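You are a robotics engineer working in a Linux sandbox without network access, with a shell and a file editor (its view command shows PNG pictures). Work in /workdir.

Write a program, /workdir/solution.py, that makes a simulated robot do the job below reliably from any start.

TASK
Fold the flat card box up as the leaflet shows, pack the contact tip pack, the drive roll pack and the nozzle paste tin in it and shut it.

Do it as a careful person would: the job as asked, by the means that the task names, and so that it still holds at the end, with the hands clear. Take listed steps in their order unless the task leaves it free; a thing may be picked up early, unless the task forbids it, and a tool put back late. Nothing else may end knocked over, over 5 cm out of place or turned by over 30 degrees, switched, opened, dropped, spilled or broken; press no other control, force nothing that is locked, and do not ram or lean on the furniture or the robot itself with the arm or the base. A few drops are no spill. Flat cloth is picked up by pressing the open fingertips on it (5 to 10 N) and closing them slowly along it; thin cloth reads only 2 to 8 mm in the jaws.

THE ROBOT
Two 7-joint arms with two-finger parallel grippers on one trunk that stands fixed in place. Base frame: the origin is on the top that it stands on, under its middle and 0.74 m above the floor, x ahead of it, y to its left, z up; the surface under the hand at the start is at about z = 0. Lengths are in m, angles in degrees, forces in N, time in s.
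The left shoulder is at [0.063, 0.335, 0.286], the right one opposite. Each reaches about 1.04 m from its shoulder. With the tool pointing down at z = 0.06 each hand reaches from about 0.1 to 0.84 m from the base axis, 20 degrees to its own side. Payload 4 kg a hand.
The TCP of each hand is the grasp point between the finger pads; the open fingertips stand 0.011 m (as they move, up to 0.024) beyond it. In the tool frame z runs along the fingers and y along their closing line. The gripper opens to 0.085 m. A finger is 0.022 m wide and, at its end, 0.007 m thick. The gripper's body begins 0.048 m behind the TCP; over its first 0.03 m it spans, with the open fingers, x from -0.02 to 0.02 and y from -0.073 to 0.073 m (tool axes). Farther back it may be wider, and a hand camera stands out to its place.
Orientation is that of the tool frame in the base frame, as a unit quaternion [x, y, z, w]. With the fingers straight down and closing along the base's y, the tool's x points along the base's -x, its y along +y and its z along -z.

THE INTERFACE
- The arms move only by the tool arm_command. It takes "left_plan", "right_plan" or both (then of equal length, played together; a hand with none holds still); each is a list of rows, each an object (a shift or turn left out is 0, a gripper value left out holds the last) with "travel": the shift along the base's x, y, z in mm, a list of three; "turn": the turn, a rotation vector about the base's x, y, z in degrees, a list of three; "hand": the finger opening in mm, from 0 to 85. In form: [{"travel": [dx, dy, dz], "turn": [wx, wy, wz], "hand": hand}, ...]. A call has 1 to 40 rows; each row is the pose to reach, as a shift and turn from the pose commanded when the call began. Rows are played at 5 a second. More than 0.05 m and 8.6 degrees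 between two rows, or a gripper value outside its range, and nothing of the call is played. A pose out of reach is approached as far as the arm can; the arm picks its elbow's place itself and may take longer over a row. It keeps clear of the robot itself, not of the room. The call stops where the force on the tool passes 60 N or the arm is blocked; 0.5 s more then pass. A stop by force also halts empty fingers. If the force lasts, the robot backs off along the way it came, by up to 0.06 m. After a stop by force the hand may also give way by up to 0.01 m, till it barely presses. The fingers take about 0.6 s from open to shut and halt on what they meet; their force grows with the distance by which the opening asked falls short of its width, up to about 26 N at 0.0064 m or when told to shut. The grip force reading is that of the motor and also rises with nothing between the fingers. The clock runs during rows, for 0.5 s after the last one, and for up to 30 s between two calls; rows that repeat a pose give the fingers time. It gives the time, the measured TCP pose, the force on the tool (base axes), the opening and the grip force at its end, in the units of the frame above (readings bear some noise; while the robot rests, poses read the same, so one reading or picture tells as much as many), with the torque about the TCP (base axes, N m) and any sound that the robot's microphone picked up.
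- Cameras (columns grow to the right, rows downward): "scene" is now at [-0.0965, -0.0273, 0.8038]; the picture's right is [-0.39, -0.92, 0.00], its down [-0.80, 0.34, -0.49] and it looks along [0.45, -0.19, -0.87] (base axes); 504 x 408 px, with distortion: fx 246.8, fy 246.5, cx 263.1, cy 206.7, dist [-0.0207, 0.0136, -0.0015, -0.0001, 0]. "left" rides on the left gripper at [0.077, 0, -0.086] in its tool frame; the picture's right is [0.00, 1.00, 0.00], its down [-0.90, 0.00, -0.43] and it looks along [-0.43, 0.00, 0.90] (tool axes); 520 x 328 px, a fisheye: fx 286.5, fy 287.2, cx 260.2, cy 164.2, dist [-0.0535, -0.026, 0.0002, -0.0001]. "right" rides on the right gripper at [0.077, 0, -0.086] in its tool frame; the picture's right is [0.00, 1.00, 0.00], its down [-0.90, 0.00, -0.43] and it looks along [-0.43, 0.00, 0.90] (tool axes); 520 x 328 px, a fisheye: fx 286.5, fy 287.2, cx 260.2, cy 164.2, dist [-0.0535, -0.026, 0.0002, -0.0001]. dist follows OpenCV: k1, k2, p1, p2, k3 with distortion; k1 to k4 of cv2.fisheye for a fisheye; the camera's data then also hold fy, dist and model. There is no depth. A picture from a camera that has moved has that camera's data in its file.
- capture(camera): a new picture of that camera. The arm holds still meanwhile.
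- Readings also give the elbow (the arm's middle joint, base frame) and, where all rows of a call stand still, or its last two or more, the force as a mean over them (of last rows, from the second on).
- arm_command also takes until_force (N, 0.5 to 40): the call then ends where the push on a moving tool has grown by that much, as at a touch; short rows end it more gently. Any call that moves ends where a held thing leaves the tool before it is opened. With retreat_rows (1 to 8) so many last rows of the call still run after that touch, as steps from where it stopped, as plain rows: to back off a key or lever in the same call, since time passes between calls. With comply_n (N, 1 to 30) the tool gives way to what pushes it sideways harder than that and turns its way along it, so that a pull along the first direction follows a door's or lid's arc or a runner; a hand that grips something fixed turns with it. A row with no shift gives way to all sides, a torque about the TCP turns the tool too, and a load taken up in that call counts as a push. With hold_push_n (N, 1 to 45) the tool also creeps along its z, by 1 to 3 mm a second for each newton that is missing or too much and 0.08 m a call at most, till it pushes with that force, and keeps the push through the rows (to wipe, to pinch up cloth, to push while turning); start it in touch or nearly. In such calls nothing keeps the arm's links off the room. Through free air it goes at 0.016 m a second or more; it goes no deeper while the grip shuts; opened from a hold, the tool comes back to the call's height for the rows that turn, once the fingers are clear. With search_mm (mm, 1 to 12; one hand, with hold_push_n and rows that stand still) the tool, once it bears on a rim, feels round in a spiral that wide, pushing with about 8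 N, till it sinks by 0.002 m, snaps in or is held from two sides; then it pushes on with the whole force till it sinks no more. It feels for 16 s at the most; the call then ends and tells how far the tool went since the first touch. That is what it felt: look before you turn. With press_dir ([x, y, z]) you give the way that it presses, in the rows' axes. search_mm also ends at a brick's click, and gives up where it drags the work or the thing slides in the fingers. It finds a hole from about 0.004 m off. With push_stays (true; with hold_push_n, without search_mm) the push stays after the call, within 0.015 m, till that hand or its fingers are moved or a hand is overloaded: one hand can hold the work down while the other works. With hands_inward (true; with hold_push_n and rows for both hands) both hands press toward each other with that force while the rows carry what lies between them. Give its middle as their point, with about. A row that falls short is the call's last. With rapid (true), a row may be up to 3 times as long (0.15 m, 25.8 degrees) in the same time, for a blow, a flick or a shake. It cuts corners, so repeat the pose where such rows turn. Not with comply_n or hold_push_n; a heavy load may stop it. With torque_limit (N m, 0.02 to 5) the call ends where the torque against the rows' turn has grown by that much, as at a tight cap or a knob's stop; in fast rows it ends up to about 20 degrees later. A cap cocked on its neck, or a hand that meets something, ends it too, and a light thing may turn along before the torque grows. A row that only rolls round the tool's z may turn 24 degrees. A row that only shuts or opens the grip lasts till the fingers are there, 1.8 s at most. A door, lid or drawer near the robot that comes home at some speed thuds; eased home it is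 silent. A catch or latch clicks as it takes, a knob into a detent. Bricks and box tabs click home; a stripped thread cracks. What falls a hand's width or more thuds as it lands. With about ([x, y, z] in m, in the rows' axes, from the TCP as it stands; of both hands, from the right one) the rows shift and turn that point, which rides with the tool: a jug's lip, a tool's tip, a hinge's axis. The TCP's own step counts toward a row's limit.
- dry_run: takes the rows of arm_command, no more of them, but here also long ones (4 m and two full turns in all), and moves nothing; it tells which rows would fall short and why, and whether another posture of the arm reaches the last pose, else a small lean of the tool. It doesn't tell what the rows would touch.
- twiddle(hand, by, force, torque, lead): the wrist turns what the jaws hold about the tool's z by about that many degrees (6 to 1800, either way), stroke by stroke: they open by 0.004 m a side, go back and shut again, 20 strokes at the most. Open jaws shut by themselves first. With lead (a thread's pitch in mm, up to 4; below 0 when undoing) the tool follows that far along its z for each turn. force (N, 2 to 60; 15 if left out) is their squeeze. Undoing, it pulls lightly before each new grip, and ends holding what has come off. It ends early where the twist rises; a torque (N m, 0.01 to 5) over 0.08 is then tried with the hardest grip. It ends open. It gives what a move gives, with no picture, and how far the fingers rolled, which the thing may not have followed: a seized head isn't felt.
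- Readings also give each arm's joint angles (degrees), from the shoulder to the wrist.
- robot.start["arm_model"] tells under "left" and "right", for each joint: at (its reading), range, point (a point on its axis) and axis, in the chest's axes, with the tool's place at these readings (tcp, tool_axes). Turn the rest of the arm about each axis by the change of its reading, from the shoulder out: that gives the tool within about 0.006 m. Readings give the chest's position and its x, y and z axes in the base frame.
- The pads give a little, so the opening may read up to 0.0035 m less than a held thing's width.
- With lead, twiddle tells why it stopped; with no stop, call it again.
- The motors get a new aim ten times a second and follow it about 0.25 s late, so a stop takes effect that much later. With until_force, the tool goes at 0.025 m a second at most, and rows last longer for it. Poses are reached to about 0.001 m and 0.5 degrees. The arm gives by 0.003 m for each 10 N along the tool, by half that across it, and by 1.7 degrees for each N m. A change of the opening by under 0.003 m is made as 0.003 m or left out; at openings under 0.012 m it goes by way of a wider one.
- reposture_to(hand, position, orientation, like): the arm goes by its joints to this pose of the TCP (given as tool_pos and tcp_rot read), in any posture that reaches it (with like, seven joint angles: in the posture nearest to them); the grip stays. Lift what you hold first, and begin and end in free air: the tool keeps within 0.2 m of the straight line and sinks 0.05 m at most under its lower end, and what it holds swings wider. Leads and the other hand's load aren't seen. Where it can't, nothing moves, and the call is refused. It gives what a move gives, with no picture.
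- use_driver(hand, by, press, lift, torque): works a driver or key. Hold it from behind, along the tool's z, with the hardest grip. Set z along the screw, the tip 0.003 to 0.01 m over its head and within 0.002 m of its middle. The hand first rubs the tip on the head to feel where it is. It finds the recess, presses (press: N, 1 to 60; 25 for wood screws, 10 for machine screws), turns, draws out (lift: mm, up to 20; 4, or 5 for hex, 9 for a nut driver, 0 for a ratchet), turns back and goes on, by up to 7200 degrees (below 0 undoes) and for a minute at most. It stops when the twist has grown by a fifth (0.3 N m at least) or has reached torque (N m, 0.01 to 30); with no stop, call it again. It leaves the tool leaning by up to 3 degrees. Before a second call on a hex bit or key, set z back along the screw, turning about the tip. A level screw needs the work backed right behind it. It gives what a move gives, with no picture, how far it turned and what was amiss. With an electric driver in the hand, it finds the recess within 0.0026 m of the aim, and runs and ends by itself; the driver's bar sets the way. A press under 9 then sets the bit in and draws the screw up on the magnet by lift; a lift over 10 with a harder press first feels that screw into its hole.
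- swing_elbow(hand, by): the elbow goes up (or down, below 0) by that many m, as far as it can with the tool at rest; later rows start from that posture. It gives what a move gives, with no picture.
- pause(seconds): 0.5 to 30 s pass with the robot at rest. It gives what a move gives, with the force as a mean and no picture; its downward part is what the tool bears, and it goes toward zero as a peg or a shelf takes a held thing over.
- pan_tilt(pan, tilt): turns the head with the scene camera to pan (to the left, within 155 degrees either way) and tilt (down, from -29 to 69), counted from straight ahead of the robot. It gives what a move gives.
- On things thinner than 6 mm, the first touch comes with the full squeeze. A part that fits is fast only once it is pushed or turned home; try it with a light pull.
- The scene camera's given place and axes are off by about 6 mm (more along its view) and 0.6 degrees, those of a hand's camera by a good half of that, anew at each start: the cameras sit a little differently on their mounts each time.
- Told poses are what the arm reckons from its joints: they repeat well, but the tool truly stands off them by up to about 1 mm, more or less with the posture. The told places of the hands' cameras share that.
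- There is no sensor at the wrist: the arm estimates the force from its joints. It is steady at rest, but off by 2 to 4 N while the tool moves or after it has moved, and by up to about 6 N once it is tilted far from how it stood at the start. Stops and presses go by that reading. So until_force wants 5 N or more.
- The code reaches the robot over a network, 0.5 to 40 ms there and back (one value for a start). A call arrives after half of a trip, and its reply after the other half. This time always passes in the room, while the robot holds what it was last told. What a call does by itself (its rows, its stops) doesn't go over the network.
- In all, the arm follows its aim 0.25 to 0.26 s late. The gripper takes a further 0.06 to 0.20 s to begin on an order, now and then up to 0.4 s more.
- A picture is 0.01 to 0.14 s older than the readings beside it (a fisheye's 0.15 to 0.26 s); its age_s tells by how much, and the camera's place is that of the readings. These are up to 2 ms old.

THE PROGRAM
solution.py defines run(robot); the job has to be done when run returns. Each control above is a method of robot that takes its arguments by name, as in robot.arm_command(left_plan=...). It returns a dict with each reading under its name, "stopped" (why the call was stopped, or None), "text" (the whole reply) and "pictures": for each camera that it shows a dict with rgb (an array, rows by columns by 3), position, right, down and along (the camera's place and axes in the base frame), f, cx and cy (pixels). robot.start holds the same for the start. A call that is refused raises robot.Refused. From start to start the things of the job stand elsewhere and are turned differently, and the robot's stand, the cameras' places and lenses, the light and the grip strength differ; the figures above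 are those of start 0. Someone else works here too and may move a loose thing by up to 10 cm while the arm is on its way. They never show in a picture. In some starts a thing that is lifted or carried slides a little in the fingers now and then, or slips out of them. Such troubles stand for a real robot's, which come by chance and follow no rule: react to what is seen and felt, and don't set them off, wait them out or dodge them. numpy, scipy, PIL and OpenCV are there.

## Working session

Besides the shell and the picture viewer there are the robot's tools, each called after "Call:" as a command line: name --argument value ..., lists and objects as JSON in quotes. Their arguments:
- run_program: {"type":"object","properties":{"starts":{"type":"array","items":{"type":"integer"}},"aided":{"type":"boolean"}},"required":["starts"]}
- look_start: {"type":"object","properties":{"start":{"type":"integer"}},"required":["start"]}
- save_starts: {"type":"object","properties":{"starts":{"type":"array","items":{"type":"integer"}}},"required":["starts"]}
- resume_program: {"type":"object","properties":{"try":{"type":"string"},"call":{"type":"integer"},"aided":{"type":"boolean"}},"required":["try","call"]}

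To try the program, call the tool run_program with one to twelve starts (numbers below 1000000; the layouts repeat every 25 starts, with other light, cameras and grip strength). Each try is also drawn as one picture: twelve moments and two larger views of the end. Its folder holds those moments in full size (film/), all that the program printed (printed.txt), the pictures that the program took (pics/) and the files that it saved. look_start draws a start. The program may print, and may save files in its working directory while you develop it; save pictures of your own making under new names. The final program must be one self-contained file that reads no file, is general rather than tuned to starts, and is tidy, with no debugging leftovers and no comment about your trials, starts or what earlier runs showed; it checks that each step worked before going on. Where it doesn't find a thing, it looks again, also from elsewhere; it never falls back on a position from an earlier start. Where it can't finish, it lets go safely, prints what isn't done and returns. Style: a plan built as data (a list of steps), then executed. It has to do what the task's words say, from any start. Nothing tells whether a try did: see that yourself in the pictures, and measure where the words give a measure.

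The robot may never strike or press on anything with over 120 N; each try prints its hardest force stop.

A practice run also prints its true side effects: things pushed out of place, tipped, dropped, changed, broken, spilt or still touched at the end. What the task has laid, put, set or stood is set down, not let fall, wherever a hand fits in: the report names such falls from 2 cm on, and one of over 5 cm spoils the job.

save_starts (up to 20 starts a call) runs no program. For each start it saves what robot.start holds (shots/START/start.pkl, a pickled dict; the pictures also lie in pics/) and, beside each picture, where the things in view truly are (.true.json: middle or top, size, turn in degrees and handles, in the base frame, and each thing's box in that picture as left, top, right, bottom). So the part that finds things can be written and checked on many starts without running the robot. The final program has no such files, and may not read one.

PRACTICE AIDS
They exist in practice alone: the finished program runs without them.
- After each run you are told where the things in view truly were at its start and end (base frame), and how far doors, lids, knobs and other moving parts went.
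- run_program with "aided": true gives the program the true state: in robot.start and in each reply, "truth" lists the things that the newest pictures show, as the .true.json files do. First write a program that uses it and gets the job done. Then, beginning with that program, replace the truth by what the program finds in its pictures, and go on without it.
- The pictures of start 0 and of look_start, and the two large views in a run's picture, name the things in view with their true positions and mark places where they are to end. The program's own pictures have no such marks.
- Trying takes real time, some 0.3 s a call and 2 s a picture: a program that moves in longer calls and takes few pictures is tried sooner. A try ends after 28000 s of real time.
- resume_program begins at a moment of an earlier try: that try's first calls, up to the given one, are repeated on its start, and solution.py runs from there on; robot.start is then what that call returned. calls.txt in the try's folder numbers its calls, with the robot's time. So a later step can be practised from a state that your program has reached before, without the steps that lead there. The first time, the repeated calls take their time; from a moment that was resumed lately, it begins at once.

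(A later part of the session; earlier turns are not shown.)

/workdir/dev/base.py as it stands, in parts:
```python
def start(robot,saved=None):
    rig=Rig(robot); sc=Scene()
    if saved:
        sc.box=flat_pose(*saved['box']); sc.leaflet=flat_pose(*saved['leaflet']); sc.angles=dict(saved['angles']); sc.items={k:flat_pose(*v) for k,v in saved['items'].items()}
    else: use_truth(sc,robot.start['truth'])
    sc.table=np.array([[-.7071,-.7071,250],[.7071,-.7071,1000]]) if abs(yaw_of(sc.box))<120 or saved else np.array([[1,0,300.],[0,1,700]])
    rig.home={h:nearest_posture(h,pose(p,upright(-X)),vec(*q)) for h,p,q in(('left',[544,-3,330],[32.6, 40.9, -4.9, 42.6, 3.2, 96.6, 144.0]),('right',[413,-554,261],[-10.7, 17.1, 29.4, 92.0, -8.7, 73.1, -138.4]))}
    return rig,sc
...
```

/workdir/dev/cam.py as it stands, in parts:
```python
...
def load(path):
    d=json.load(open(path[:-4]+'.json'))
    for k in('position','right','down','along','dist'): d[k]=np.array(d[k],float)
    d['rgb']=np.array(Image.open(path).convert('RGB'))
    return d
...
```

```bash
cd /workdir; cat src/e_*.py src/g_*.py
```

```text
# ---------------------------------------------------------------- driving the robot

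class Rig:
    """The robot in this program's units, with the poses last commanded."""

    def __init__(self, robot):
        self.robot, self.reading = robot, robot.start
        self.aim = {hand: self.measured(hand) for hand in HANDS}
        self.home = {hand: self.posture(hand) for hand in HANDS}

    def measured(self, hand):
        axes = Rotation.from_quat(self.reading[hand + "_tcp_rot"]).as_matrix()
        return pose(1000 * np.array(self.reading[hand + "_tool_pos"]) + TCP_TO_TIP * axes[:, 2], axes)

    def force(self, hand):
        return np.array(self.reading[hand + "_contact_force"])

    def opening(self, hand):
        return 1000 * self.reading[hand + "_gripper_width"]

    def posture(self, hand):
        return nearest_posture(hand, self.aim[hand], np.array(self.reading[hand + "_joint angles"]))

    def body(self, hand):
        return body_balls(hand, self.posture(hand), self.opening(hand))

    def take(self, reply, hands, may_stop=False):
        self.reading = reply
        log_reply(self, reply)
        if reply["stopped"] or "out of reach" in reply["text"]:
            self.aim.update({hand: self.measured(hand) for hand in hands})
            if not may_stop:
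                raise Trouble(f"the arm stopped: {reply['stopped'] or 'out of reach'}")

    def rows(self, hand, waypoints, step):
        """Poses and openings, one for each row; a waypoint is a pose or a pose with an opening."""
        rows, last = [], self.aim[hand]
        for waypoint in waypoints:
            target, opening = waypoint if isinstance(waypoint, tuple) else (waypoint, None)
            distance, angle = apart(last, target)
            count = max(1, int(np.ceil(max(distance / step, angle / 8) - 1e-6)))
            rows += [(between(last, target, (k + 1) / count), opening) for k in range(count)]
            last = target
        return rows

    def play(self, plans, step=30, carrying=False, **options):
        """Moves the hands together, each through its waypoints."""
        rows = {hand: self.rows(hand, waypoints, step) for hand, waypoints in plans.items()}
        first, count = 0, max(map(len, rows.values()))
        while first < count:
            arguments = {}
            for hand, all_rows in rows.items():
                begin, plan = self.aim[hand], []
                for k in range(first, min(first + 40, count)):
                    target, opening = all_rows[min(k, len(all_rows) - 1)]
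                    spin = Rotation.from_matrix(target[:3, :3] @ begin[:3, :3].T).as_rotvec()
                    plan.append({"travel": ((target - begin) @ vec(0, 0, -TCP_TO_TIP, 1))[:3].tolist(),
                                 "turn": np.degrees(spin).tolist()})
                    if opening is not None:
                        plan[-1]["hand"] = float(opening)
                arguments[hand + "_plan"], self.aim[hand] = plan, target
            reply = self.robot.arm_command(**arguments, **options)
            let_go = re.search(r"row (\d+).*held thing left", reply["stopped"] or "")
            self.take(reply, plans, "until_force" in options or (let_go and not carrying))
            if let_go:
                remaining = {hand: all_rows[min(first + int(let_go[1]) - 1, len(all_rows) - 1):] for hand, all_rows in rows.items()}
                return self.play(remaining, step + 1, **options)
            if reply["stopped"]:
                return
            first += 40

    def move(self, hand, *waypoints, **options):
        self.play({hand: waypoints}, **options)

    def nudge(self, hand, shift, **options):
        self.move(hand, shifted(self.aim[hand], shift), **options)

    def grip(self, hand, opening):
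        self.move(hand, (self.aim[hand], opening))

    def wait(self, seconds):
        self.take(self.robot.pause(seconds=seconds), ())

    def loaded(self, hand, target, force):
        """The pose to ask for so that the fingertips push with that force when they are at the target."""
        return shifted(target, compliance(hand, self.posture(hand)) @ force)

    def bear(self, hand, target, force, leeway):
        """Pushes with the force from about the target on, till the fingertips go no further. Gives their pose."""
        direction, here = unit(force), target
        for _ in range(6):
            self.move(hand, self.loaded(hand, here, force), step=5)
            further = (self.measured(hand) - here)[:3, 3] @ direction
            here = shifted(here, further * direction)
            log_bear(self, hand, further, force)
            if abs((here - target)[:3, 3] @ direction) > leeway:
                break
            if abs(further) < 1:
                return here
        raise Trouble("the hand found nothing to bear on where it should be")

    def insist(self, hand):
        """Makes up for how far the arm gives under its load."""
        target = self.aim[hand][:3, 3]
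        for _ in range(3):
            missing = target - self.measured(hand)[:3, 3]
            if np.linalg.norm(missing) < 1 or np.linalg.norm(self.force(hand)) > 24:
                break
            self.nudge(hand, missing)

    def travel(self, hand, goal, scene):
        """Takes the arm to the posture through free air; False if there is no route."""
        router = Router(hand, scene, self.opening(hand), self.body(OTHER[hand]))
        start = self.posture(hand)
        if np.abs(goal - start).max() < 0.5:
            return True
        route = router.route(start, goal)
        if route is None:
            return False
        for joints in router.strides(route):
            target = forward(hand, joints)[0]
            reply = self.robot.reposture_to(
                hand=hand, position=(apply(target, -TCP_TO_TIP * Z) / 1000).tolist(),
                orientation=Rotation.from_matrix(target[:3, :3]).as_quat().tolist(), like=joints.tolist())
            self.aim[hand] = target
            self.take(reply, [hand])
            log_stride(self, hand, joints)
        return True


# ---------------------------------------------------------------- ways to work on the box

def crease_frame(name, slide=0):
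    """On the table under a crease of the flat blank, with x toward the panel's free edge."""
    panel = PANELS[name]
    along = np.cross(Z, panel.out)
    return pose(panel.hinge * vec(1, 1, 0) + slide * along, np.column_stack([panel.out, along, Z]))


def tip_extent(axes, direction):
    """Half the extent of the shut fingertips in a direction."""
    return 11 * abs(axes[:, 0] @ direction) + 7 * abs(axes[:, 1] @ direction)


def stances(camera_sides, leans=(0, -12, 12, -24, 24)):
    """Hand axes for work on a crease along y, each with its cost."""
    return [(upright(side, Y, lean), abs(lean) / 160) for side in camera_sides for lean in leans]


def holding_ways(points, states):
    """Ways to press the card down with shut fingers, clear of the panels in all of the states."""
    ways = []
    for (x, y), lean, bearing, spin in product(points, (12, 26, 40), range(0, 360, 45), range(0, 360, 90)):
        axes = upright(turn(Z, bearing + spin) @ X, turn(Z, bearing) @ X, lean)
        down = pose([x, y, CARD + tip_extent(axes, Z)], axes)
        ways.append(Way(np.array([shifted(down, 75 * Z), down]), cost=lean / 300))
    poses = np.array([[shifted(way.poses[1], rise * Z) for rise in (0, 25, 50)] for way in ways])
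    balls, room = hand_balls(poses, 0), np.inf
    for angles in states:
        frames = panel_frames(angles)
        for name, block in zip(PANELS, panel_blocks(angles)):
            if frames[name][2, 2] < 0.99:
                room = np.minimum(room, (block_distance(balls, *block) - HAND_BALLS[:, 3]).min((1, 2)))
    return [way for way, clear in zip(ways, np.broadcast_to(room, len(ways)) > 5) if clear]


def lifting_ways(name, length, slides, keys, opening=0):
    ways = []
    for slide, (axes, cost) in product(slides, stances((Y, -Y))):
        frame = crease_frame(name, slide)
        poses = [frame @ pose([out, 0, up], axes) for out, up in [(length + 14, 80), (length + 14, 3)] + keys]
        ways.append(Way(np.array(poses), opening, cost + abs(slide) / 600, {"frame": frame, "axes": axes}))
    return ways


class Stroke:
    """Poses of the working hand in the plane across a crease."""

    def __init__(self, way, box):
        self.frame, self.axes = box @ way.detail["frame"], way.detail["axes"]
        self.out = self.frame[:3, 0]

    def at(self, out, up, opening=0, lean=0):
        """The back of the inner finger is `out` from the crease and its tip `up`; the wrist leans outward."""
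        tilt = turn(Y, lean)
        axes = tilt @ self.axes
        place = vec(out, 0, up + tip_extent(self.axes, Z)) + (tip_extent(self.axes, X) + opening / 2) * tilt[:, 0] + tip_retreat(opening) * axes[:, 2]
        return self.frame @ pose(place, axes), opening


class PadStroke(Stroke):
    """The same for the pad of the outer finger; the hand leans so that the inner finger clears flat card."""

    def at(self, out, up, opening=70, lean=5):
        cosine, sine = cos_sin(lean)
        return super().at(out - (7 + opening) * cosine, up + (14 + opening) * sine, opening, lean)


def arc(stroke, centre, radius, angles):
    cosine, sine = cos_sin(angles)
    return [stroke.at(out, up) for out, up in zip(centre[0] + radius * cosine, centre[1] + radius * sine)]


def tip_up(rig, hand, stroke, edge, length, angle):
    """Lifts a flat panel by friction on its edge, so that it stays raised far enough for a finger to get under it."""
    rig.move(hand, stroke.at(edge + 7, 8))
    table = rig.bear(hand, stroke.at(edge + 7, 0)[0], -4 * Z, 6)
    stroke.frame = shifted(stroke.frame, table[:3, 3] - stroke.at(edge + 7, 0)[0][:3, 3])
    rig.move(hand, rig.loaded(hand, stroke.at(edge + 1, 0)[0], -2 * stroke.out - 2 * Z), step=4)
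    caught = rig.bear(hand, stroke.at(edge, 0)[0], -15 * stroke.out - 3 * Z, 9)
    off = (caught - stroke.at(edge, 0)[0])[:3, 3] @ stroke.out
    print('   catch off',round(off,1),rig.force(hand)@stroke.frame[:3,:3], 'table',round(stroke.frame[2,3],1))
    stroke.frame = shifted(stroke.frame, off * stroke.out)
    angles, crease = angle * np.linspace(0, 1, 18) ** 1.3, (edge - length, 0)
    pushes = [-np.interp(a, (20, 50), (15, 8)) * (cos_sin(a)[0] * stroke.out + cos_sin(a)[1] * Z) for a in angles]
    rig.move(hand, *[rig.loaded(hand, point, push) for (point, _), push in zip(arc(stroke, crease, length, angles), pushes)],
             *arc(stroke, crease, length + vec(3, 8, 10), angle * vec(.9, .65, .4)), step=14)


def fold_over(rig, hand, stroke, length, angle, dwell):
    """Sweeps a panel that stands ajar far past upright and holds it there, so that it springs back to upright."""
    def on_face(a):
        cosine, sine = cos_sin(a)
        return stroke.at((length - 14) * cosine + 1.5 * sine, 1.5 + (length - 14) * sine - 1.5 * cosine)

    rig.move(hand, stroke.at(length + 9, 25), stroke.at(length + 7, 2.5), step=15)
    rig.move(hand, *arc(stroke, (0, -11), length - 1.5, np.arange(18, 86, 8)), *map(on_face, np.linspace(92, angle, 8)), step=8)
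    rig.insist(hand)
    rig.wait(dwell)
    print('   overfold',rig.force(hand),(rig.measured(hand)-on_face(angle)[0])[:3,3]@stroke.frame[:3,:3])
    rig.move(hand, *map(on_face, np.linspace(angle, 80, 5)[1:]), stroke.at(22, 32), stroke.at(22, 80))


def ear_ways(sx, sy):
    """The shut fingers sweep an ear in by its foot; then they open and squeeze it flat against the side."""
    ways = []
    for side, (outward, endward, cost) in product((Y, -Y), ((18, 0, 0), (18, 12, .03), (18, 24, .12), (24, -8, .15))):
        def at(out, along, up, lean=2):
            axes = turn(Y, lean) @ upright(side, sx * sy * Y, endward)
            return crease_frame(("side", sx)) @ pose([out, sx * sy * (EAR_Y + along), up + 11 * abs(axes[2, 0])], axes)

        def sweep(angle, opening=0):
            (cosine, sine), late = cos_sin(angle), np.clip((angle - 35) / 30, 0, 1)
            radius = 46 - 4 * late
            return at(9 - radius * sine - 7 * late + opening / 2, 12.5 + radius * cosine, 11 + 13 * late,
                      outward + (2 - outward) * late), opening

        shut = (at(-2, -34, 26), 0)
        moves = [
            [(at(74, 42, 75, outward), 0), at(54, 42, 12, outward)],
            [sweep(angle) for angle in range(-39, 66, 13)],
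            [sweep(65, opening) for opening in (14, 28, 42, 56, 64, 64)],
            [sweep(80, 64), sweep(90, 64), at(-8, 2, 25)] + [(at(out, along, 26), opening) for out, along, opening in (
                (-14, -4, 52), (-15, -12, 48), (-14, -20, 42), (-10, -27, 30), (-6, -32, 16))] + [shut, shut, shut],
            [(at(-2, -34, 26), 36), at(-2, -34, 26), at(-8, -36, 36), *[at(-21, -36, 36)] * 4, at(-8, -36, 50), at(-2, -36, 85)]]
        keys = [moves[0][0][0], moves[0][1], sweep(45)[0], sweep(90, 64)[0], shut[0], moves[-1][-1]]
        ways.append(Way(np.array(keys), 40, cost, {"moves": moves}))
    return ways


def carried(frame, waypoints):
    return [(frame @ point[0], point[1]) if isinstance(point, tuple) else frame @ point for point in waypoints]


def fold_ear(rig, hand, way, box, peek):
    for k, waypoints in enumerate(way.detail["moves"]):
        rig.move(hand, *carried(box, waypoints), step=30 if k == 0 else 12)
        if k in (2, 3): peek()


def pinching_ways(walls):
    """Ways to take hold of a raised wall from above."""
    ways = []
    for name, slide, (axes, cost) in product(walls, (0, -25, 25), stances((Y, -Y), (0, -15, 15, -30, 30))):
        grip = crease_frame(name, slide) @ pose([-3.5 * (name == "front"), 0, 22 + tip_extent(axes, Z)], axes)
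        ways.append(Way(np.array([shifted(grip, 62 * Z), grip]), 45, cost + abs(slide) / 500))
    return ways


ROLL_OVER = [(20, 80), (-12, 86), (-20, 86, 14, 4), (-28, 83, 30, 8), (-34, 79, 44, 12), (-38, 74, 58, 15), (-38, 74, 58, 15),
             (-43, 60, 58, 15), (-49, 52, 58, 15), (-51, 45, 50, 12), (-49, 36, 45, 6), (-45, 28, 41), (-41, 21, 38, -5),
             (-37, 16, 35, -8), (-30, 16, 27, -6), (-24, 17, 20, -4), (-19, 18, 14, -2), *[(-15.5, 19, 10)] * 2,
             *[(-14, 19, 7)] * 2, *[(-14, 12, 7)] * 2, *[(-25.5, 14, 30)] * 2, (-25.5, 85, 30)]


def roll_front(rig, hand, stroke, peek):
    tip_up(rig, hand, stroke, -INNER_EDGE - WALL_Y, 55, 80)
    rig.move(hand, stroke.at(118, 6), stroke.at(102, 6), *arc(stroke, (0, -20), 96, np.arange(20, 66, 5)), step=8)
    rig.move(hand, *[stroke.at(*point) for point in ROLL_OVER], step=8)


def lid_point(back, lid, radius):
    """Where a point of the lid is, out from the back wall's crease and up, for the angles of the two creases."""
    return WALL_HEIGHT * np.array(cos_sin(back)) + radius * np.array(cos_sin(back + lid))


def raise_back(rig, hand, stroke, pad):
    """Lifts the lid by its edge, takes hold of it, stands the back wall upright by it and lays the lid down again."""
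    def held(back, lid, longer=0, higher=0):
        return pad.at(*lid_point(back, lid, FLAP_Y - LID_Y + longer) + (0, 22 + higher), 0, 0)[0]

    length = FLAP_Y + TUCK - LID_Y
    edge = WALL_HEIGHT + length
    tip_up(rig, hand, stroke, edge, length, 48)
    pad.frame = stroke.frame
    rig.move(hand, stroke.at(edge + 12, 100), *[pad.at(edge + 9, 100, 70, 8)] * 2, pad.at(edge + 9, 12, 70, 8), step=20)
    path = np.vstack([np.linspace(first, last, 6) for first, last in (
        ((0, 10, 70), (0, 38, 70)), ((1, 40, 65), (6, 52, 40)), ((7, 53, 36), (12, 56, 16)))])
    rig.move(hand, *[pad.at(*lid_point(back, lid, length - 4) - (0, 22), opening, 8) for back, lid, opening in path],
             *[pad.at(*lid_point(12, 56, length - 4) - (8, 22), 0, 8)] * 4, step=12)
    rig.move(hand, *[held(*angles) for angles in np.linspace((14, 56), (90, 22), 10)], held(90, 22, 1), held(90, 22, 1))
    rig.move(hand, *[held(*angles, -1) for angles in np.linspace((80, 22), (30, 15), 7)],
             *[held(*angles, 0, 5) for angles in np.linspace((25, 12), (0, 0), 5)])
    rig.move(hand, *[pad.at(edge - 4, 60, 70, 0)] * 3, pad.at(edge, 140, 70, 0))


def on_lid(rise, radius):
    """A point of the lid's outer face, out from the back wall's crease and up, as the lid is pushed over."""
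    back = np.interp(rise, (16, 50, 85, 110, 128), (7, 27, 50, 72, 90))
    return lid_point(back, rise - back, radius) + CARD / 2 * np.array(cos_sin(rise - 90))


PUSH_OVER = ([on_lid(rise, FLAP_Y - LID_Y + 1.5) - (0, 27) for rise in range(16, 90, 8)]
             + [on_lid(*step) for step in ((95, 118), (102, 112), (108, 95), (114, 78), (120, 62), (128, 56), (136, 52), (144, 52))])
ON_LEDGE, OFF_LEDGE = (-5.6, 58.5, 0, 24), [(6, 64, 0, 24), (22, 80, 0, 16), (24, 86, 0, 8)]
TUCK_IN = [(out, up, 0, 8) for out, up in ((10, 84), (2, 76), (-6, 68), (-13, 62), (-15, 61), (-15, 61))]


def pushing_ways():
    ways = []
    for axes, cost in stances((X, -X), (0, -14, 14, -26, 26)):
        way = Way(None, 0, cost, {"frame": crease_frame("back"), "axes": axes})
        keys = [(215, 110), (212, 20), PUSH_OVER[4], PUSH_OVER[10], PUSH_OVER[-1], on_lid(180, 52)]
        ways.append(replace(way, poses=np.array([Stroke(way, np.eye(4)).at(*key)[0] for key in keys])))
    return ways


def tucking_ways():
    """Ways to rest the fingertips on the double front wall, from where they can go on to tuck the flap in."""
    ways = []
    for axes, cost in stances((X,), (0, -12, 12, -22, 22)):
        way = Way(None, 0, cost, {"frame": crease_frame("front"), "axes": axes})
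        keys = [(-5.6, 104, 0, 24), ON_LEDGE, OFF_LEDGE[-1], TUCK_IN[-1]]
        ways.append(replace(way, poses=np.array([Stroke(way, np.eye(4)).at(*key)[0] for key in keys])))
    return ways
```

```bash
cd /workdir; cat dev/debug.py dev/base.py dev/e.py; cat dev/mock.py
```

```text
np.set_printoptions(precision=1,suppress=True,linewidth=150)
def log_reply(rig,o):
    import json
    if type(rig.robot).__name__!='Mock':
        with open('contact.txt','a') as f:
            for h in HANDS: f.write(json.dumps(dict(h=h,aim=rig.aim[h].round(4).tolist(),m=rig.measured(h).round(4).tolist(),F=list(o[h+'_contact_force']),T=list(o[h+'_torque']),q=list(o[h+'_joint angles']),stop=o['stopped']))+'\n')
    for l in o['text'].split('\n'):
        k=l.split(':')[0]
        if k in('clock','chest position','chest axes','head pan, tilt') or k.startswith(('left_','right_')) or 'joints allow' in k or 'as much as was asked' in l or not l: continue
        print('   !',l[:170])
def log_stride(rig,h,q):
    d=np.array(rig.reading[h+'_joint angles'])-q
    if np.abs(d).max()>12 or VERBOSE: print('  stride',h,rig.reading['clock'],np.round(q),'off',np.round(d))
VERBOSE=False
TN={'front wall':'front','wall top':'top','inner wall':'inner','back wall':'back','lid':'lid','lid flap':'flap'}
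for _n,_s in(('right',1),('left',-1)):
    TN[_n+' side']=('side',_s); TN[_n+' lid wing']=('wing',_s); TN[_n+' front ear']=('ear',_s,-1); TN[_n+' back ear']=('ear',_s,1)
def short(k): return k if isinstance(k,str) else 'RL'[k[1]<0]+('' if len(k)<3 else 'bf'[k[2]<0])+k[0]
def use_truth(scene,T,tag='',only=None,keep=False):
    out=[]
    for t in T:
        if 'centre' not in t: continue
        n=t['name']; f=flat_pose(t['centre'][0]*1000,t['centre'][1]*1000,t.get('yaw',0))
        if 'now' in t:
            k=TN[n[14:]]; scene.angles[k]=t['now']
            if abs(t['now'])>1.5 and (only is None or any(o in short(k) for o in only)): out.append(f"{short(k)}={t['now']:.0f}")
        elif n=='flat card box':
            if scene.box is not None:
                d=unapply(scene.box,f[:3,3]); a=wrap(yaw_of(f)-yaw_of(scene.box))
                if np.linalg.norm(d)>1.5 or abs(a)>1.1 or t['tilt']: out.append(f"MOVED {d[:2]} {a:.0f} tilt {t['tilt']}")
            if not keep: scene.box=f
        elif n=='leaflet': scene.leaflet=f
        elif n in ITEMS: scene.items[n]=f
    if tag is not None: print('  look',tag,' '.join(sorted(out)))
def look(rig,scene,cam='scene',tag='',only=None,keep=False):
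    use_truth(scene,rig.robot.capture(camera=cam)['truth'],tag,only,keep)
def rep(rig,scene,h,tag=''):
    m=unapply(scene.box,rig.measured(h)[:3,3]); a=unapply(scene.box,rig.aim[h][:3,3])
    print(f"{tag} {h[0]} t={rig.reading['clock']} tip={m} err={m-a} F={rig.force(h)@scene.box[:3,:3]} w={rig.opening(h):.1f}")
def log_bear(rig,h,further,force):
    if VERBOSE: print('     bear',round(further,1),'want',force,'felt',-rig.force(h))
def start(robot,saved=None):
    rig=Rig(robot); sc=Scene()
    if saved:
        sc.box=flat_pose(*saved['box']); sc.leaflet=flat_pose(*saved['leaflet']); sc.angles=dict(saved['angles']); sc.items={k:flat_pose(*v) for k,v in saved['items'].items()}
    else: use_truth(sc,robot.start['truth'])
    sc.table=np.array([[-.7071,-.7071,250],[.7071,-.7071,1000]]) if abs(yaw_of(sc.box))<120 or saved else np.array([[1,0,300.],[0,1,700]])
    rig.home={h:nearest_posture(h,pose(p,upright(-X)),vec(*q)) for h,p,q in(('left',[544,-3,330],[32.6, 40.9, -4.9, 42.6, 3.2, 96.6, 144.0]),('right',[413,-554,261],[-10.7, 17.1, 29.4, 92.0, -8.7, 73.1, -138.4]))}
    return rig,sc
def lift(rig,h):
    z=rig.aim[h][2,3]
    if z<75: rig.nudge(h,(80-z)*Z)
def go(rig,sc,goals):
    order=list(goals)
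    for plan in (order,order[::-1]):
        if rig.travel(plan[0],goals[plan[0]],sc):
            if len(plan)==1 or rig.travel(plan[1],goals[plan[1]],sc): return
    h=OTHER[order[0]]
    assert rig.travel(h,rig.home[h],sc)
    for h in order: assert rig.travel(h,goals[h],sc)
held={}
def pair(rig,sc,works,holds,force=34):
    w,h,m=best_pair(works,holds,sc.box,sc)
    if held:
        keep=[x for x in holds if np.allclose(x.poses,held['way'].poses)]
        w2,h2,m2=best_pair(works,keep,sc.box,sc) if keep else (None,None,-9)
        if m2>max(m-.25,0) and h2.hand==held['way'].hand:
            print('pair keep',round(m2,2),w2.hand,w2.poses[1][:3,3],w2.poses[1][:3,2]); lift(rig,w2.hand)
            if rig.travel(w2.hand,w2.joints[0],sc): return w2
    print('pair',round(m,2),w.hand,w.poses[1][:3,3],w.poses[1][:3,2],'hold',h.poses[1][:3,3],h.poses[1][:3,2])
    for x in HANDS: lift(rig,x)
    if rig.opening(h.hand)>3: rig.grip(h.hand,0)
    go(rig,sc,{h.hand:h.joints[0],w.hand:w.joints[0]})
    rig.move(h.hand,shifted(sc.box@h.poses[1],6*Z)); rig.bear(h.hand,sc.box@h.poses[1],-force*Z,12)
    held['way']=h; look(rig,sc,w.hand,None)
    return w

def slide(rig,sc,goal,w):
    print('slide',w.hand,round(w.merit,2),unapply(sc.box,goal[:3,3]),round(wrap(yaw_of(goal)-yaw_of(sc.box))))
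    for x in HANDS: lift(rig,x)
    held.clear(); o=OTHER[w.hand]
    if body_gap(body_balls(w.hand,w.joints,45),rig.body(o)[None]).min()<30: assert rig.travel(o,rig.home[o],sc)
    go(rig,sc,{w.hand:w.joints[0]}); g=w.detail['grip']; h=w.hand
    rig.move(h,(w.poses[0],45),w.poses[0],w.poses[1]); rig.grip(h,0)
    rig.move(h,*[between(sc.box,goal,t)@g for t in np.linspace(0,1,9)[1:]],step=15)
    rig.grip(h,30); rig.move(h,w.poses[-1]); sc.box=goal
    look(rig,sc,h,'slid')
def ready(rig,sc,jobs,walls,force=34):
    if jobs[0].choose(sc.box,sc)[2]<GOOD and walls:
        r=find_station(jobs,pinching_ways(walls),sc)
        if r and not np.allclose(r[0],sc.box): slide(rig,sc,*r)
    return pair(rig,sc,jobs[0].works,jobs[0].holds,force)
def dump(sc):
    f=lambda T:[round(float(v),1) for v in(T[0,3],T[1,3],yaw_of(T))]
    print('SAVED',dict(box=f(sc.box),leaflet=f(sc.leaflet),angles={k:round(v) for k,v in sc.angles.items() if abs(v)>2},items={k:f(v) for k,v in sc.items.items()}))
def tray_jobs():
    pts=list(product((-50,-25,0,25,50),(-45,0,45))); A={}; jobs=[]
    for sx in(1,-1):
        n=('side',sx); E={('ear',sx,sy):-28 for sy in(1,-1)}; st=[{**A,n:a} for a in(0,45,90,115,140)]+[{**A,n:a,**{k:b for k in E}} for a,b in((155,-60),(120,-30),(90,-30))]
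        jobs.append((n,Job(lifting_ways(n,53,(0,-30,30),[(10,35),(-22,22),(30,80)]),holding_ways(pts,st),st))); A[n]=90; A.update(E)
    for sx,sy in product((-1,1),(1,-1)):
        n=('ear',sx,sy); st=[{**A,n:a} for a in(-28,0,45,90,130,170)]
        jobs.append((n,Job(ear_ways(sx,sy),holding_ways(pts,st),st))); A[n]=90
    st=[{**A,'front':a,'top':b,'inner':b} for a,b in((0,0),(45,10),(90,0),(90,25),(90,45),(90,70))]
    jobs.append(('front',Job(lifting_ways('front',111.4,(0,-15,15),[(60,70),(20,88),(-12,58),(-3,22),(-3,85)],56),holding_ways(pts,st),st)))
    return jobs
def run_tray(rig,sc,first=0):
    jobs=tray_jobs()
    for i,(n,job) in list(enumerate(jobs))[first:]:
        if n=='front': dump(sc)
        w=ready(rig,sc,[j for _,j in jobs[i:]],[k for k in(('side',1),('side',-1)) if sc.angles.get(k,0)>50])
        if n[0]=='side':
            st=Stroke(w,sc.box); tip_up(rig,w.hand,st,53,53,70); fold_over(rig,w.hand,st,53,158,5); look(rig,sc,w.hand,'side'); sc.angles[n]=90; sc.angles.update({('ear',n[1],sy):-28 for sy in(1,-1)})
        elif n[0]=='ear':
            def peek(): pass
            fold_ear(rig,w.hand,w,sc.box,peek); rig.wait(.5); look(rig,sc,w.hand,'ear'); sc.angles[n]=90
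        else:
            def peek(): rep(rig,sc,w.hand); look(rig,sc,w.hand,keep=True,only=['front','top','inner','side','fear'])
            roll_front(rig,w.hand,Stroke(w,sc.box),peek)
S={'box': [281.0, -353.0, 80.0], 'leaflet': [491.0, -63.0, -47.0], 'angles': {}, 'items': {'contact tip pack': [430.0, -714.0, -146.0], 'drive roll pack': [392.0, -583.0, -179.0], 'nozzle paste tin': [612.0, -626.0, -98.0]}}
TRAY={'front':90,'top':90,'inner':90,**{('side',s):90 for s in(1,-1)},**{('ear',s,t):90 for s in(1,-1) for t in(1,-1)}}
LIDFOOT=np.array([(-70,150,0),(70,150,0),(-70,275,0),(70,275,0)],float)
WALLS=[('side',1),('side',-1),'front']
def back_job():
    A=dict(TRAY)
    st=[{**A,'back':b,'lid':l} for b,l in((0,0),(0,40),(46,42),(90,0),(60,0))]
    keys=[tuple(lid_point(b,l,180)-(35*(b<40),0)) for b,l in((0,0),(0,40),(46,42),(90,0),(50,0))]
    return Job(lifting_ways('back',200,(0,-25,25),keys,70),holding_ways(list(product((-25,0,25),(-25,0,25))),st),st,LIDFOOT)
def lid_jobs():
    A={**TRAY,'flap':40}; pts=list(product((-50,-25,0,25,50),(160,195,230))); jobs=[]
    for n,L,sl in((('wing',1),45,(15,0,30)),(('wing',-1),45,(-15,0,-30)),('flap',45,(0,-25,25))):
        st=[{**A,n:a} for a in(0,45,90,125,160)]
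        jobs.append((n,Job(lifting_ways(n,L,sl,[(10,30),(-22,18),(30,80)]),holding_ways(pts,st),st,LIDFOOT))); A[n]=95
    return jobs
def close_job():
    A={**TRAY,'flap':65,('wing',-1):93,('wing',1):93}
    return Job(pushing_ways(),tucking_ways(),[{**A,'back':b,'lid':l} for b,l in((7,9),(30,25),(50,35),(72,40),(90,90))])
def run_lid(rig,sc,first=0):
    jobs=[('back',back_job())]+lid_jobs()
    for i,(n,job) in list(enumerate(jobs))[first:]:
        w=ready(rig,sc,[j for _,j in jobs[i:]],WALLS); st=Stroke(w,sc.box); h=w.hand
        def peek(t): rig.wait(.5); look(rig,sc,h,t,keep=True,only=['back','lid','flap','wing'])
        rig.grip(h,0)
        if n=='back': raise_back(rig,h,st,PadStroke(w,sc.box))
        else:
            if n!='flap': tip_up(rig,h,st,45,45,70); peek('tipped')
            fold_over(rig,h,st,45,120 if n=='flap' else 160,5)
        peek(str(n))
def run_close(rig,sc):
    w=ready(rig,sc,[close_job()],WALLS,9); k=w.hand; o=OTHER[k]; st=Stroke(w,sc.box); tk=Stroke(held['way'],sc.box); rep(rig,sc,o,'ledge'); rig.grip(k,0)
    def peek(t): rig.wait(.5); rep(rig,sc,k,t); rep(rig,sc,o,t); look(rig,sc,o,t,keep=True,only=['back','lid','flap'])
    rig.move(k,st.at(212,20),*[st.at(*p) for p in PUSH_OVER],step=12); peek('pushed')
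    rig.move(o,*[tk.at(*p) for p in OFF_LEDGE],step=10); rig.move(k,*[st.at(*on_lid(E,52)) for E in(148,153)]); peek('ready')
    rig.move(o,*[tk.at(*p) for p in TUCK_IN],step=6); peek('tucked')
    rig.move(k,*[st.at(*on_lid(E,52)) for E in range(156,170,3)]); peek('in')
    rig.move(o,tk.at(0,62,0,8),tk.at(30,75,0,12)); peek('let go')
    rig.move(k,*[st.at(*on_lid(E,52)) for E in range(171,181,3)]); rig.bear(k,st.at(*on_lid(180,52))[0],-7*Z,8); peek('home')
    rig.wait(5); rig.nudge(k,80*Z); peek('off'); rig.wait(20); peek('end')
def run(robot):
    rig,sc=start(robot,S); sc.box=flat_pose(427,-353,78); sc.angles={**TRAY,'flap':65,('wing',-1):93,('wing',1):93,'back':7,'lid':9}
    run_close(rig,sc)
"""Kinematic stand-in for the robot: catches crashes and unreachable rows."""
import sys, pickle, json, numpy as np, runpy, time
from scipy.spatial.transform import Rotation as Rot
G=runpy.run_path('/workdir/solution.py')
class Mock:
    class Refused(Exception): pass
    def __init__(s,n):
        s.start=pickle.load(open(f'/workdir/shots/{n}/start.pkl','rb'))
        s.start['truth']=json.load(open(f'/workdir/shots/{n}/pics/000_scene.true.json'))['things']
        s.st={k:v for k,v in s.start.items()}; s.n=0; s.t=0; s.st['truth']=[]
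    def reply(s):
        s.n+=1; o=dict(s.st); o.update(stopped=None,text='',clock=round(s.t,1)); return o
    def put(s,h,p,R,like=None):
        T=G['pose'](np.array(p)*1000+24*R[:,2],R)
        q=G['nearest_posture'](h,T,np.array(like if like is not None else s.st[h+'_joint angles']))
        m=np.minimum(q-G['JOINT_LOW'],G['JOINT_HIGH']-q).min()
        if m<2 or G['inverse'](h,T)[2]<2: print('REACH',s.n+1,h,np.round(p,3),round(m),file=sys.stderr)
        s.st[h+'_tool_pos']=list(p); s.st[h+'_tcp_rot']=Rot.from_matrix(R).as_quat().tolist(); s.st[h+'_joint angles']=q
    def arm_command(s,**k):
        for h in('left','right'):
            rows=k.get(h+'_plan')
            if not rows: continue
            p=np.array(s.st[h+'_tool_pos']); R=Rot.from_quat(s.st[h+'_tcp_rot']).as_matrix(); last=np.zeros(3)
            for i,r in enumerate(rows):
                t=np.array(r.get('travel',[0,0,0])); assert np.linalg.norm(t-last)<=50.01; last=t
                assert 0<=r.get('hand',0)<=85
                if 'hand' in r: s.st[h+'_gripper_width']=r['hand']/1000
                if i%3==0 or i==len(rows)-1: s.put(h,p+t/1000,Rot.from_rotvec(np.radians(r.get('turn',[0,0,0]))).as_matrix()@R)
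            s.t+=.5+.2*len(rows)
        return s.reply()
    def reposture_to(s,hand,position,orientation,like=None):
        s.t+=1+np.abs(np.array(like)-s.st[hand+'_joint angles']).max()/30
        s.put(hand,position,Rot.from_quat(orientation).as_matrix(),like); return s.reply()
    def pause(s,seconds): s.t+=seconds; return s.reply()
    def capture(s,camera): return s.reply()
    def pan_tilt(s,pan,tilt): return s.reply()
G['Rig'].bear=lambda s,h,t,f,l: s.move(h,s.loaded(h,t,f)) or t
m=Mock(int(sys.argv[1])); t=time.time()
G['run'](m)
print('mock ok',m.n,'calls',round(m.t),'s; cpu',round(time.time()-t))
```

```bash
cd /workdir; cat dev/cam.py; cat dev/sheet.py; python3 - <<'E'
import pickle,json
s=pickle.load(open('shots/0/start.pkl','rb'))
print(s.keys())
for k,v in s['pictures']['scene'].items(): print(k, v if k!='rgb' else v.shape)
for k,v in s['pictures']['left'].items(): print(k, v if k!='rgb' else v.shape)
print(s['text'])
T=json.load(open('shots/0/pics/000_scene.true.json'))
for t in T['things'][:30]: print(t)
E
```

```text
import numpy as np, json, cv2
from PIL import Image
def load(path):
    d=json.load(open(path[:-4]+'.json'))
    for k in('position','right','down','along','dist'): d[k]=np.array(d[k],float)
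    d['rgb']=np.array(Image.open(path).convert('RGB'))
    return d
def project(c,P):
    P=np.asarray(P,float)-c['position']
    x,y,z=P@c['right'],P@c['down'],P@c['along']
    k=c['dist']
    if c['model']=='fisheye':
        r=np.hypot(x,y)+1e-12; t=np.arctan2(r,z); t2=t*t
        s=t*(1+t2*(k[0]+t2*(k[1]+t2*(k[2]+t2*k[3]))))/r
        u,v=x*s,y*s
        u=np.where(t<1.35,u,1e3)
    else:
        zz=np.maximum(z,1e-3); a,b=x/zz,y/zz; r2=a*a+b*b
        g=1+r2*(k[0]+r2*(k[1]+r2*k[4]))
        u=a*g+2*k[2]*a*b+k[3]*(r2+2*a*a); v=b*g+k[2]*(r2+2*b*b)+2*k[3]*a*b
    return np.stack([c['cx']+c['f']*u,c['cy']+c['fy']*v],-1)
def ortho(c,o,yaw,xr,yr,res,z):
    ex=np.array([np.cos(yaw),np.sin(yaw),0]); ey=np.array([-np.sin(yaw),np.cos(yaw),0])
    X,Y=np.meshgrid(np.arange(xr[0],xr[1],res),np.arange(yr[1],yr[0],-res))
    P=np.array([o[0],o[1],z])+X[...,None]*ex+Y[...,None]*ey
    uv=project(c,P).astype(np.float32)
    return cv2.remap(c['rgb'],uv[...,0],uv[...,1],cv2.INTER_CUBIC)
import sys,glob,numpy as np
from PIL import Image,ImageDraw
fs=[f for a in sys.argv[2:] for f in sorted(glob.glob(a))]; n=int(sys.argv[1])
ims=[Image.open(f).convert('RGB') for f in fs]; w=max(i.width for i in ims); h=max(i.height for i in ims)
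S=Image.new('RGB',(w*n,h*((len(ims)+n-1)//n)))
for k,(i,f) in enumerate(zip(ims,fs)):
    ImageDraw.Draw(i).text((3,3),f.split('/')[-1],fill=(0,255,0)); S.paste(i,(w*(k%n),h*(k//n)))
S.save('/workdir/pics/v.png'); print(S.size)
dict_keys(['stopped', 'text', 'clock', 'left_tool_pos', 'left_tcp_rot', 'left_contact_force', 'left_torque', 'left_gripper_width', 'left_finger_force', 'left_joint angles', 'left_elbow', 'right_tool_pos', 'right_tcp_rot', 'right_contact_force', 'right_torque', 'right_gripper_width', 'right_finger_force', 'right_joint angles', 'right_elbow', 'chest position', 'chest axes', 'head pan, tilt', 'pictures', 'arm_model'])
position [-0.0965 -0.0273  0.8038]
right [-0.3938 -0.9192  0.    ]
down [-0.7992  0.3425 -0.4939]
along [ 0.454  -0.1945 -0.8695]
f 246.8
cx 263.1
cy 206.7
fy 246.5
dist [-0.0207  0.0136 -0.0015 -0.0001  0.    ]
model radial
age_s 0.028
rgb (408, 504, 3)
position [ 0.4669 -0.0024  0.4178]
right [ 0.e+00  1.e+00 -8.e-04]
down [9.023e-01 3.000e-04 4.312e-01]
along [ 4.312e-01 -7.000e-04 -9.023e-01]
f 286.5
cx 260.2
cy 164.2
fy 287.2
dist [-0.0535 -0.026   0.0002 -0.0001]
model fisheye
age_s 0.2
rgb (328, 520, 3)
clock: 0.0
left_tool_pos: [0.5437, -0.0027, 0.3312]
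left_tcp_rot: [0.0, 1.0, 0.0, 0.0]
left_contact_force: [0.0, 0.0, 0.0]
left_torque: [0.0, 0.0, 0.0]
left_gripper_width: 0.0852
left_finger_force: 0.0
left_joint angles: [32.6, 40.9, -4.9, 42.6, 3.2, 96.6, 144.0]
left_elbow: [0.295, 0.1862, 0.604]
right_tool_pos: [0.4127, -0.5541, 0.2851]
right_tcp_rot: [0.0, 1.0, 0.0, 0.0]
right_contact_force: [0.0, 0.0, 0.0]
right_torque: [0.0, 0.0, 0.0]
right_gripper_width: 0.0852
right_finger_force: 0.0
right_joint angles: [-10.7, 17.1, 29.4, 92.0, -8.7, 73.1, -138.4]
right_elbow: [0.1841, -0.3599, 0.687]
chest position: [0.0001, 0.0001, 0.2858]
chest axes: [[1.0, 0.0002, 0.0], [-0.0002, 1.0, 0.0], [0.0, 0.0, 1.0]]
head pan, tilt: [-23.2, 60.4]
{'name': 'flat card box', 'centre': [0.186, -0.211, 0.002], 'size': [0.173, 0.153, 0.003], 'yaw': 45.0, 'tilt': 0, 'foot_top_z': [0.0, 0.003], 'box': [249, 211, 310, 265]}
{'name': 'contact tip pack', 'centre': [0.438, -0.366, 0.009], 'size': [0.062, 0.042, 0.018], 'yaw': -162.0, 'tilt': 0, 'foot_top_z': [0.0, 0.018], 'box': [280, 161, 298, 177]}
{'name': 'flat card box inside', 'top': [0.184, -0.21, 0.003], 'size': [0.146, 0.116], 'yaw': 45.0}
{'name': 'drive roll pack', 'centre': [0.445, -0.519, 0.009], 'size': [0.075, 0.04, 0.018], 'yaw': 74.0, 'tilt': 0, 'foot_top_z': [0.0, 0.018], 'box': [310, 151, 331, 163]}
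{'name': 'nozzle paste tin', 'centre': [0.328, -0.471, 0.01], 'size': [0.05, 0.05, 0.019], 'yaw': 32.0, 'tilt': 0, 'foot_top_z': [0.0, 0.019], 'box': [318, 176, 331, 188]}
{'name': 'leaflet', 'centre': [0.347, -0.036, 0.133], 'size': [0.42, 0.193, 0.265], 'yaw': -48.0, 'tilt': 0, 'foot_top_z': [0.0, 0.265], 'box': [139, 119, 266, 279]}
{'name': 'flat card box inner wall', 'centre': [0.3, -0.327, 0.002], 'handles': [[0.313, -0.34, 0.002]], 'moves': 'turns', 'axis': [-0.71, -0.7, 0.0], 'pivot': [0.282, -0.308, 0.002], 'now': -0.0, 'shut_open': [90.0, 0.0], 'box': [272, 188, 317, 213]}
{'name': 'flat card box wall top', 'centre': [0.279, -0.306, 0.002], 'moves': 'turns', 'axis': [-0.71, -0.7, 0.0], 'pivot': [0.277, -0.303, 0.002], 'now': -0.0, 'shut_open': [90.0, 0.0], 'box': [271, 198, 314, 214]}
{'name': 'flat card box left front ear', 'centre': [0.178, -0.364, 0.002], 'handles': [[0.201, -0.373, 0.002]], 'moves': 'turns', 'axis': [-0.71, -0.7, 0.0], 'pivot': [0.156, -0.344, 0.002], 'now': -0.0, 'shut_open': [90.0, 0.0], 'box': [311, 214, 326, 233]}
{'name': 'flat card box front wall', 'centre': [0.258, -0.285, 0.002], 'moves': 'turns', 'axis': [-0.71, -0.7, 0.0], 'pivot': [0.239, -0.266, 0.002], 'now': -0.0, 'shut_open': [90.0, 0.0], 'box': [266, 199, 314, 227]}
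{'name': 'flat card box right front ear', 'centre': [0.338, -0.205, 0.002], 'handles': [[0.351, -0.224, 0.002]], 'moves': 'turns', 'axis': [-0.71, -0.7, 0.0], 'pivot': [0.318, -0.183, 0.002], 'now': -0.0, 'shut_open': [90.0, 0.0], 'box': [253, 195, 270, 211]}
{'name': 'flat card box right side', 'centre': [0.266, -0.132, 0.002], 'moves': 'turns', 'axis': [0.7, -0.71, 0.0], 'pivot': [0.247, -0.151, 0.002], 'now': -0.0, 'shut_open': [90.0, 0.0], 'box': [235, 207, 265, 246]}
```

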